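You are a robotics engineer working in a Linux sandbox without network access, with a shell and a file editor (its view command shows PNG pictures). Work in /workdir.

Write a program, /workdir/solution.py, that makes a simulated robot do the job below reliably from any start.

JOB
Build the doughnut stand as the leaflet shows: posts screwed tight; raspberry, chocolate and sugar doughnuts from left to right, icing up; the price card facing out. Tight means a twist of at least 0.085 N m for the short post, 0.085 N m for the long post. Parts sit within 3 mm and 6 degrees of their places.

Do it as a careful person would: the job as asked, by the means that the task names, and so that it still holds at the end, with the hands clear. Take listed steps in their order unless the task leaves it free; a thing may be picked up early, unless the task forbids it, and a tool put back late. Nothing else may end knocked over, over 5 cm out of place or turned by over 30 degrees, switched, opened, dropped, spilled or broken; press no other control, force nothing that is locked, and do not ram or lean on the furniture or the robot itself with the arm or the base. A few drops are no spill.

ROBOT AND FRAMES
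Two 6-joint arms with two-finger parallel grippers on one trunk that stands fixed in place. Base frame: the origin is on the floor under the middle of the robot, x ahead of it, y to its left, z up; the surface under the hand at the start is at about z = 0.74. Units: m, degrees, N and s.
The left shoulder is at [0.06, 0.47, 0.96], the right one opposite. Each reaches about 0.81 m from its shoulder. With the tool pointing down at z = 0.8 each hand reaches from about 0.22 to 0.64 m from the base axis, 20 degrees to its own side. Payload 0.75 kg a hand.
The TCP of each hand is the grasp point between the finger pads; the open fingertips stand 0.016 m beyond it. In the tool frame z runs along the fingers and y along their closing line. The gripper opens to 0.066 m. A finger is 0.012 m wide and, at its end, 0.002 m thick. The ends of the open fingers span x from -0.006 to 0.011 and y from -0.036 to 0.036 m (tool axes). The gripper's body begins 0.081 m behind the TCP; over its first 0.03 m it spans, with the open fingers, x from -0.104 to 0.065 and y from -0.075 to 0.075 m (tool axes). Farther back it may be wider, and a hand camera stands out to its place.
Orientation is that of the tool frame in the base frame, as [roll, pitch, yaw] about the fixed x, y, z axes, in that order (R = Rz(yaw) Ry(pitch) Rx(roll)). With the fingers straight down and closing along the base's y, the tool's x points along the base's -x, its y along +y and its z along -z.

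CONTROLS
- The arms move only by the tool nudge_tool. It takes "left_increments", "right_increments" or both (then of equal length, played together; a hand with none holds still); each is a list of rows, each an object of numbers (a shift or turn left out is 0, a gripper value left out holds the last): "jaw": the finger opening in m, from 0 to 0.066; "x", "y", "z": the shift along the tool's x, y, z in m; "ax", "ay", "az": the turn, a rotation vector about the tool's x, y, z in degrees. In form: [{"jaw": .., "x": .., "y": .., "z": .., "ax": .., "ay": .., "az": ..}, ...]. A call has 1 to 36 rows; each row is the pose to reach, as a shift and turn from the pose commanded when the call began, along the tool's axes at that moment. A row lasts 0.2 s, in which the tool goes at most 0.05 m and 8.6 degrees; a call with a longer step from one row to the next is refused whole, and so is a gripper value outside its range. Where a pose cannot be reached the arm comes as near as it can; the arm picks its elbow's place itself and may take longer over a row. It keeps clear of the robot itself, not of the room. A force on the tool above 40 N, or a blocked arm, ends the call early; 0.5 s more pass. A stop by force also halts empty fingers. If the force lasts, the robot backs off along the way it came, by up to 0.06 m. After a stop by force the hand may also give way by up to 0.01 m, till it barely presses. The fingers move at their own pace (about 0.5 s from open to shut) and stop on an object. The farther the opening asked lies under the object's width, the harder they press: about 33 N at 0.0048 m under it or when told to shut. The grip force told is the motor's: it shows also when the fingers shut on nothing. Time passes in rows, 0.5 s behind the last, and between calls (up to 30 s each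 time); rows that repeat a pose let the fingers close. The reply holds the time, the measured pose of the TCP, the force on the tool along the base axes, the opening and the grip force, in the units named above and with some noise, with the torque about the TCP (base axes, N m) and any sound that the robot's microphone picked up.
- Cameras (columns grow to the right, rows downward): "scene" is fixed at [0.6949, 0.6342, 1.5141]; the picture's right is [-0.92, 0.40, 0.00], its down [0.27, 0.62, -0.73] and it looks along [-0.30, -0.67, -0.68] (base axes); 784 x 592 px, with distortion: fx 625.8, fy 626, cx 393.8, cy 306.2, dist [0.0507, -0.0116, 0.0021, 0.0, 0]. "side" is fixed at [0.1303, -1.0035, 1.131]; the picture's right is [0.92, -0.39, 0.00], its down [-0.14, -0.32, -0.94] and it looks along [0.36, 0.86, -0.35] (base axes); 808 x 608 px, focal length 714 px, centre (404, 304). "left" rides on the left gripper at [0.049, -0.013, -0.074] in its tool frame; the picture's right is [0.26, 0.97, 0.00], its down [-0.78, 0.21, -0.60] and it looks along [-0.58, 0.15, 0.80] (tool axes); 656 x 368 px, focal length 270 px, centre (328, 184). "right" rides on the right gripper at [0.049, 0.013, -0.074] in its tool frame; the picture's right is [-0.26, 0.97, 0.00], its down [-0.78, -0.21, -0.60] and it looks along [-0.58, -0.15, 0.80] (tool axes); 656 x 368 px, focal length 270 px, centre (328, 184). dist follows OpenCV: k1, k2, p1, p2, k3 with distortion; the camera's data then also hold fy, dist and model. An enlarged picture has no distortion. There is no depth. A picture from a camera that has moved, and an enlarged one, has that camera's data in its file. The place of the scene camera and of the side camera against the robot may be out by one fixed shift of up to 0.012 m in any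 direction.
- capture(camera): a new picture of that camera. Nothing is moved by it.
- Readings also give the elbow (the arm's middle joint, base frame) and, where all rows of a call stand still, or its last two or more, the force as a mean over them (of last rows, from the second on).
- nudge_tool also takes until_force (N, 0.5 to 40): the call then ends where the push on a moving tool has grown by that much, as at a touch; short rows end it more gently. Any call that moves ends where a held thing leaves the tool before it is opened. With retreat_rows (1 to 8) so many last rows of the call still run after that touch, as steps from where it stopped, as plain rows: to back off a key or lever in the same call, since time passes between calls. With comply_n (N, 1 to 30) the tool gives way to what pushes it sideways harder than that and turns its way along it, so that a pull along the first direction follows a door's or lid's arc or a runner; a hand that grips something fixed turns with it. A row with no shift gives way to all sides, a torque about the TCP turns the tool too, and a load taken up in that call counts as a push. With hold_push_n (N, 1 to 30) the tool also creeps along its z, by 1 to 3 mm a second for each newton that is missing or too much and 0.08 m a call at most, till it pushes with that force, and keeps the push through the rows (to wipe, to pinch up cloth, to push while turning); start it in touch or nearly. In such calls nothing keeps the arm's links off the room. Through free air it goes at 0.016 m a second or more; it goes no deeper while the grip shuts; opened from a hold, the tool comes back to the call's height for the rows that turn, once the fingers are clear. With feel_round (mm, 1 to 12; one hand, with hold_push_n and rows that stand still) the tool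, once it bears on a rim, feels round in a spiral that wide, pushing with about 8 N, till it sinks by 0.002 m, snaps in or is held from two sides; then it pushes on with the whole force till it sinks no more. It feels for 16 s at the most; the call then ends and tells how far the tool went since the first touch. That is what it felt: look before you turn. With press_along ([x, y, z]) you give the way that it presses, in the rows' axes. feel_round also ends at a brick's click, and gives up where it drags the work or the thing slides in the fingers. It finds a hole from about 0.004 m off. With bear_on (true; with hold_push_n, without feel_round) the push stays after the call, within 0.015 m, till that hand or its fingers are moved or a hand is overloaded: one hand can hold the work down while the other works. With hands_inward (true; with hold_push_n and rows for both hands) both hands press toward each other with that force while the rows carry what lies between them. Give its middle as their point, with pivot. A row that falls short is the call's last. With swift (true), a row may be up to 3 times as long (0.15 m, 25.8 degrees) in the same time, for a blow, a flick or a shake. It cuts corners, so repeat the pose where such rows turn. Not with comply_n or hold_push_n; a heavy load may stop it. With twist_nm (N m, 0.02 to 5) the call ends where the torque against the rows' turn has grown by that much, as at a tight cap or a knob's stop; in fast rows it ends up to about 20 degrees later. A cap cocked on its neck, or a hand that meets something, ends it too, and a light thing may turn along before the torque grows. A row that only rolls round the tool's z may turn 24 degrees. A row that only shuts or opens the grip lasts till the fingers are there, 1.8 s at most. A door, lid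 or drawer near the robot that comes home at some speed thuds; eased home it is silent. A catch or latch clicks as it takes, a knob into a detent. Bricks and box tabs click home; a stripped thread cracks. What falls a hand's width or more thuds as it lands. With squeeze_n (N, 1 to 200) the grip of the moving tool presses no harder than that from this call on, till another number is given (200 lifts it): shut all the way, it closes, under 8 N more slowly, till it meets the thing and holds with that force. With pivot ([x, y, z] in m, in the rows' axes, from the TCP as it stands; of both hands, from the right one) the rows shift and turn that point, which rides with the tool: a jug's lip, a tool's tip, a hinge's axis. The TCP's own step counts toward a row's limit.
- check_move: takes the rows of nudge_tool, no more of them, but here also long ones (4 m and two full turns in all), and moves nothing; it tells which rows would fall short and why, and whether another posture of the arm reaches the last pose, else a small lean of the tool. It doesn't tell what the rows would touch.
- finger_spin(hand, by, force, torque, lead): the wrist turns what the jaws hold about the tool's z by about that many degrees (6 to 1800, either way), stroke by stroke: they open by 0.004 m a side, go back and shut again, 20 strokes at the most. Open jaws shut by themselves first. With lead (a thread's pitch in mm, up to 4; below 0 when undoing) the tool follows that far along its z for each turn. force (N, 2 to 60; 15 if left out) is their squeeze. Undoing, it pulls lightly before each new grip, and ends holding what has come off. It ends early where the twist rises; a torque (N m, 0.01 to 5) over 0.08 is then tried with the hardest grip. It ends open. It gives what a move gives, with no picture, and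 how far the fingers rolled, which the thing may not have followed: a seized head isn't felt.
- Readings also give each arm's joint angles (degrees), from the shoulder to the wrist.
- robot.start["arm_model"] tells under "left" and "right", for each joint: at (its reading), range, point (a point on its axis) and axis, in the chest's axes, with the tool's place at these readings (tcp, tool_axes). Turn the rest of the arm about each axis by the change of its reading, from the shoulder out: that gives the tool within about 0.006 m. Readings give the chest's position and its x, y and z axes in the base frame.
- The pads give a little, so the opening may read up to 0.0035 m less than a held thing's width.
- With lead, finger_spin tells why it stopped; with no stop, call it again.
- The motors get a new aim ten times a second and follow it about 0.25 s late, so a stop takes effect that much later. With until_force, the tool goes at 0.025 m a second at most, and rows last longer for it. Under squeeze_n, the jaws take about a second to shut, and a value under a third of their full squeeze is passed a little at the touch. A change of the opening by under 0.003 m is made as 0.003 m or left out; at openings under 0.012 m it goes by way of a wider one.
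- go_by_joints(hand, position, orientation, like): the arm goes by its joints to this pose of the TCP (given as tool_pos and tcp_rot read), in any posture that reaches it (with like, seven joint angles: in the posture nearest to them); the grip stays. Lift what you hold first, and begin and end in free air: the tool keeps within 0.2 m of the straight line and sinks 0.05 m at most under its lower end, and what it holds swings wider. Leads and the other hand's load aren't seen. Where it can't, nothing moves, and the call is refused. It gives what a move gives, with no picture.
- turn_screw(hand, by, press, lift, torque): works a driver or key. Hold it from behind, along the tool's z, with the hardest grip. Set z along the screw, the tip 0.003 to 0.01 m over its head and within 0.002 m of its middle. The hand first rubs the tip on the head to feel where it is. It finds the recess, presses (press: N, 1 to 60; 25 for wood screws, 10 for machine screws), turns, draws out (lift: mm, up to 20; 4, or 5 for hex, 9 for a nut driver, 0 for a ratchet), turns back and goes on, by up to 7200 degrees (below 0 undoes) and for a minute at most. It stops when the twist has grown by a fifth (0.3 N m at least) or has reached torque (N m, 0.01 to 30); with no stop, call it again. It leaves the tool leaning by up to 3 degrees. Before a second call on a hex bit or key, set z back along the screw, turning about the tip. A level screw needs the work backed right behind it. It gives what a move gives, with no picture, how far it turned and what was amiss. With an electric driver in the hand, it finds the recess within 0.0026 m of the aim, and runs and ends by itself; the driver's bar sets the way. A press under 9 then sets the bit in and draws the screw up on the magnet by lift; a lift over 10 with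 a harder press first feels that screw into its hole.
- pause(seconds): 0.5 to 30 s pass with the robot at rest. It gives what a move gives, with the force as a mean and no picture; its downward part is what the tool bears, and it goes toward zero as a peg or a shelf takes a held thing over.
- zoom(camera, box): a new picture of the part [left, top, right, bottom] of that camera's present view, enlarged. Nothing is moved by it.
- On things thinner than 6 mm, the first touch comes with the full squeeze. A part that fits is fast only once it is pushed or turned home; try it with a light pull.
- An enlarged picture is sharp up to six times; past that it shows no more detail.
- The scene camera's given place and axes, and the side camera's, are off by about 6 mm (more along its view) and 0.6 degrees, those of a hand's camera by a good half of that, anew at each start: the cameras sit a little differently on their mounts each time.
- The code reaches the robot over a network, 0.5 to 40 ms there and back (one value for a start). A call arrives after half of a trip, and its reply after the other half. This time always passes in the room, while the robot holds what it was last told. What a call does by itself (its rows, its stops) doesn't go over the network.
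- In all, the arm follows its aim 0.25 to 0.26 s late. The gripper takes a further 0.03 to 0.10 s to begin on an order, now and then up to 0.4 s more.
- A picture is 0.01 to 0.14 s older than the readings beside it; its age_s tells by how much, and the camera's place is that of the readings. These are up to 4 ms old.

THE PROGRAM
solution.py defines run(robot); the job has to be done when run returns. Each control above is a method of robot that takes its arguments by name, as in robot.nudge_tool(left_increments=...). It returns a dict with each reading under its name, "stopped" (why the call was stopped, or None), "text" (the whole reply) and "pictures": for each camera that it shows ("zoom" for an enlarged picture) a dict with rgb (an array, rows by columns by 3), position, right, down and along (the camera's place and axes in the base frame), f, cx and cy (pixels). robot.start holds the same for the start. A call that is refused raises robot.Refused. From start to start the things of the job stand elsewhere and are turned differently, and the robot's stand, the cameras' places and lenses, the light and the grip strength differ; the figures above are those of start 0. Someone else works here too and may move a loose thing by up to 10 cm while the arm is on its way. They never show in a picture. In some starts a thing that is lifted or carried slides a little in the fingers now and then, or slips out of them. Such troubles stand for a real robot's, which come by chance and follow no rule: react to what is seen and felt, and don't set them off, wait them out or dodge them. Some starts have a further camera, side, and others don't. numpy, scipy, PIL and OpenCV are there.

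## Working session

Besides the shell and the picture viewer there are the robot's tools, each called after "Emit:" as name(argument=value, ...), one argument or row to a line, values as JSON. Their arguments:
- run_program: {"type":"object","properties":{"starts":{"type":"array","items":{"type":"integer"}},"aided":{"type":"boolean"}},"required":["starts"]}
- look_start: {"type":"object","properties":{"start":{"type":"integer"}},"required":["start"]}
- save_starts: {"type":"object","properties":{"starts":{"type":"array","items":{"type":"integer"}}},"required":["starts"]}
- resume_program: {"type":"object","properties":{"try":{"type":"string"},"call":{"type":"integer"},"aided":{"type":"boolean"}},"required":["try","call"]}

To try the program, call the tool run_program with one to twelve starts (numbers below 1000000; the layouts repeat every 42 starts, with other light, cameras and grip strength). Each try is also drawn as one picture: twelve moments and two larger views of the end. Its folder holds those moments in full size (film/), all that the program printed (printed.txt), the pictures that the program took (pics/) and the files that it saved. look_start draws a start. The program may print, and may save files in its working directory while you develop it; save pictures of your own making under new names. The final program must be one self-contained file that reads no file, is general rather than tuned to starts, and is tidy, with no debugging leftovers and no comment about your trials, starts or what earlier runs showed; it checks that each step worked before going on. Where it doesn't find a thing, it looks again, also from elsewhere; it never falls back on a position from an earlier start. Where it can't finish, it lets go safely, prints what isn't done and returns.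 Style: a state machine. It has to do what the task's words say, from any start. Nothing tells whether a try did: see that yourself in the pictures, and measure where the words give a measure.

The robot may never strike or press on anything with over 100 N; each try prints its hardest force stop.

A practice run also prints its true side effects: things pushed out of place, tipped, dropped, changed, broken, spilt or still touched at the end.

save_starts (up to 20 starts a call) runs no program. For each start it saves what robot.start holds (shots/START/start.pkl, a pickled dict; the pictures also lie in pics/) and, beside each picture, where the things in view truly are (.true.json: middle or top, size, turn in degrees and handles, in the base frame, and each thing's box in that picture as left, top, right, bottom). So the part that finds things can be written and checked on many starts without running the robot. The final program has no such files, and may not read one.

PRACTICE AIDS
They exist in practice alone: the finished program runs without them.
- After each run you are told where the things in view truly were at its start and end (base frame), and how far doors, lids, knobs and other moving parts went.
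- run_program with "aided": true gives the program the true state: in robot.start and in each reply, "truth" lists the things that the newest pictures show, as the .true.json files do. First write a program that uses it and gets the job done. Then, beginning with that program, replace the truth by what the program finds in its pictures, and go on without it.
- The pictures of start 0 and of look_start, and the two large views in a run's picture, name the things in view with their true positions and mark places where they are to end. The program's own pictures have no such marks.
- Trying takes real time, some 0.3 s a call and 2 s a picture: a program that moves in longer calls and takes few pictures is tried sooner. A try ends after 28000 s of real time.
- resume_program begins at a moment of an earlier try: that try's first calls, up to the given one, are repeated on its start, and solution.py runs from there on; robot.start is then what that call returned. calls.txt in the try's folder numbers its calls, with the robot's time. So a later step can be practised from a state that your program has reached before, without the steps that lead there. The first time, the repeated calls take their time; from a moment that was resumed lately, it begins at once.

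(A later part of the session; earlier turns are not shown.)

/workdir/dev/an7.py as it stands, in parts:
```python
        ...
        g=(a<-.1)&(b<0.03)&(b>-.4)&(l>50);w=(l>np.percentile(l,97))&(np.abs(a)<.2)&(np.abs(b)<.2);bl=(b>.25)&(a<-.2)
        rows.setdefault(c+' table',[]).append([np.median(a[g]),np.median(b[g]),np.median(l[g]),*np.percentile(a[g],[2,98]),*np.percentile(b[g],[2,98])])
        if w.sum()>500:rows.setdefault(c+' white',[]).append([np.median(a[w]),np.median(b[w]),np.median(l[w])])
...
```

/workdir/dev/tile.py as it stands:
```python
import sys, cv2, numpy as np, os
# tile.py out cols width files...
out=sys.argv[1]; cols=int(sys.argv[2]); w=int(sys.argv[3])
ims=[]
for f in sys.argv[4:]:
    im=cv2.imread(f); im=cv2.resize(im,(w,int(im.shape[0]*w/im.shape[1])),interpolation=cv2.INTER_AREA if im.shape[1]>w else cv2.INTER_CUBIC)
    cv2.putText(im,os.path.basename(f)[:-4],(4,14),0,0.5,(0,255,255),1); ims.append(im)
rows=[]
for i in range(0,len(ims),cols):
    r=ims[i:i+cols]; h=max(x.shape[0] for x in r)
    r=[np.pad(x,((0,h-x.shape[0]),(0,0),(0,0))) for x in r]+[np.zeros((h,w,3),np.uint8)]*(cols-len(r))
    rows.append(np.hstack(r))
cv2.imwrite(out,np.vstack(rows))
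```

View /workdir/out/a.png

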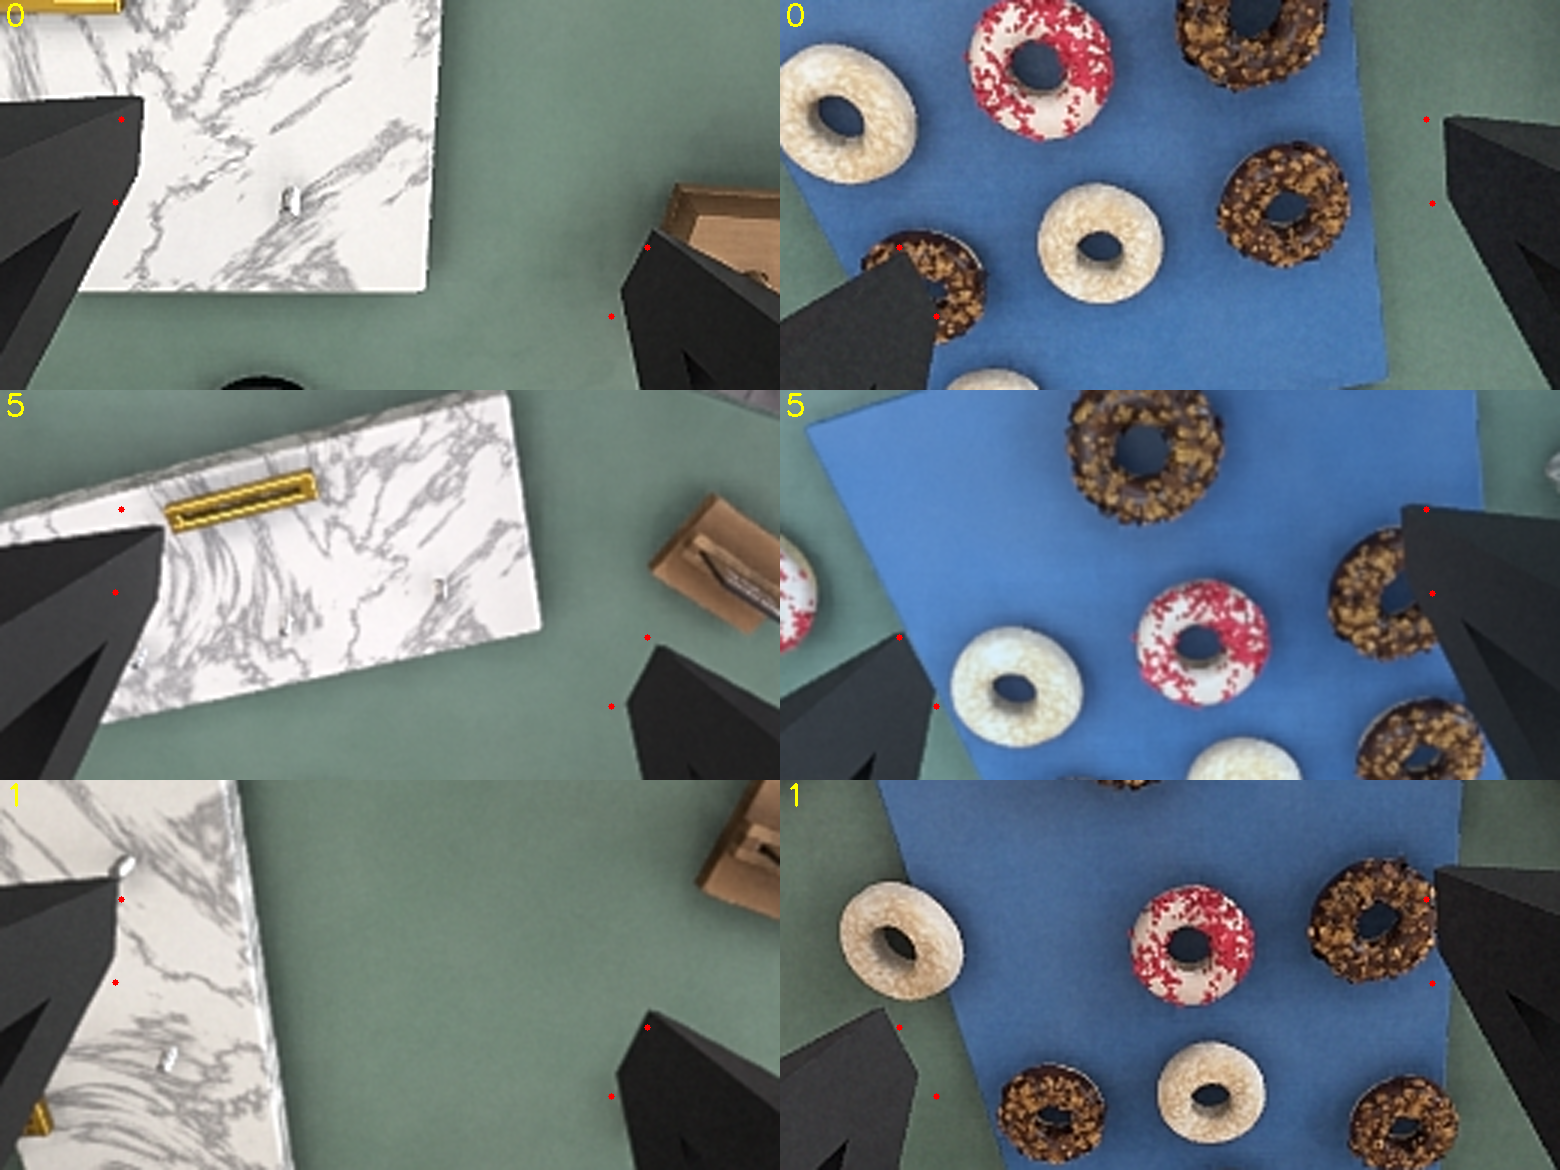

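```bash
cd /workdir && sed -i "s/        rows.setdefault(c+' table'/        if g.mean()<.05:print('little green',s,c,g.mean(),im.mean((0,1)));cv2.imwrite(f'out\/ng_{s}_{c}.png',st['pictures'][c]['rgb'][:,:,::-1]);continue\n        rows.setdefault(c+' table'/" dev/an7.py && python3 dev/an7.py 2>&1 | tail -20
```

```text
little green 3 right 0.03084404825026511 [108.33 105.11 100.05]
little green 11 right 0.029439786585365852 [103.61 101.59  97.93]
little green 13 right 0.02734375 [104.31 101.71  95.98]
little green 24 left 0.0 [120.51 105.34  90.28]
scene table [-0.2  -0.14 95.5  -0.23 -0.16 -0.17 -0.11] [ -0.15  -0.08 129.77  -0.17  -0.11  -0.12  -0.04] [ -0.11  -0.03 168.02  -0.13  -0.1   -0.05   0.02]
scene white [ -0.03  -0.04 183.46] [  0.03  -0.01 229.88] [  0.08   0.02 258.63]
scene blue [-0.41  0.3  88.5 ] [ -0.35   0.34 108.22] [ -0.26   0.41 139.17]
left table [ -0.22  -0.12 105.54  -0.26  -0.18  -0.16  -0.09] [ -0.16  -0.07 129.32  -0.18  -0.11  -0.1   -0.02] [ -0.11  -0.   166.99  -0.13  -0.1   -0.03   0.03]
left white [ -0.05  -0.04 196.36] [  0.01  -0.   228.93] [  0.06   0.05 258.82]
right table [ -0.26  -0.14 101.9   -0.3   -0.21  -0.17  -0.1 ] [ -0.15  -0.09 133.67  -0.19  -0.11  -0.11  -0.04] [ -0.11   0.   174.61  -0.12  -0.1   -0.01   0.03]
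right white [ -0.09  -0.04 199.92] [  0.01  -0.   244.89] [  0.06   0.05 258.86]
right blue [-0.46  0.28 88.22] [ -0.33   0.33 121.15] [ -0.26   0.44 159.85]
left blue [-0.45  0.31 76.59] [-0.36  0.36 99.49] [ -0.32   0.42 147.14]
```

```bash
cd /workdir && python3 dev/tile.py out/b.png 2 500 out/ng_*.png
```

```text
(no output)
```

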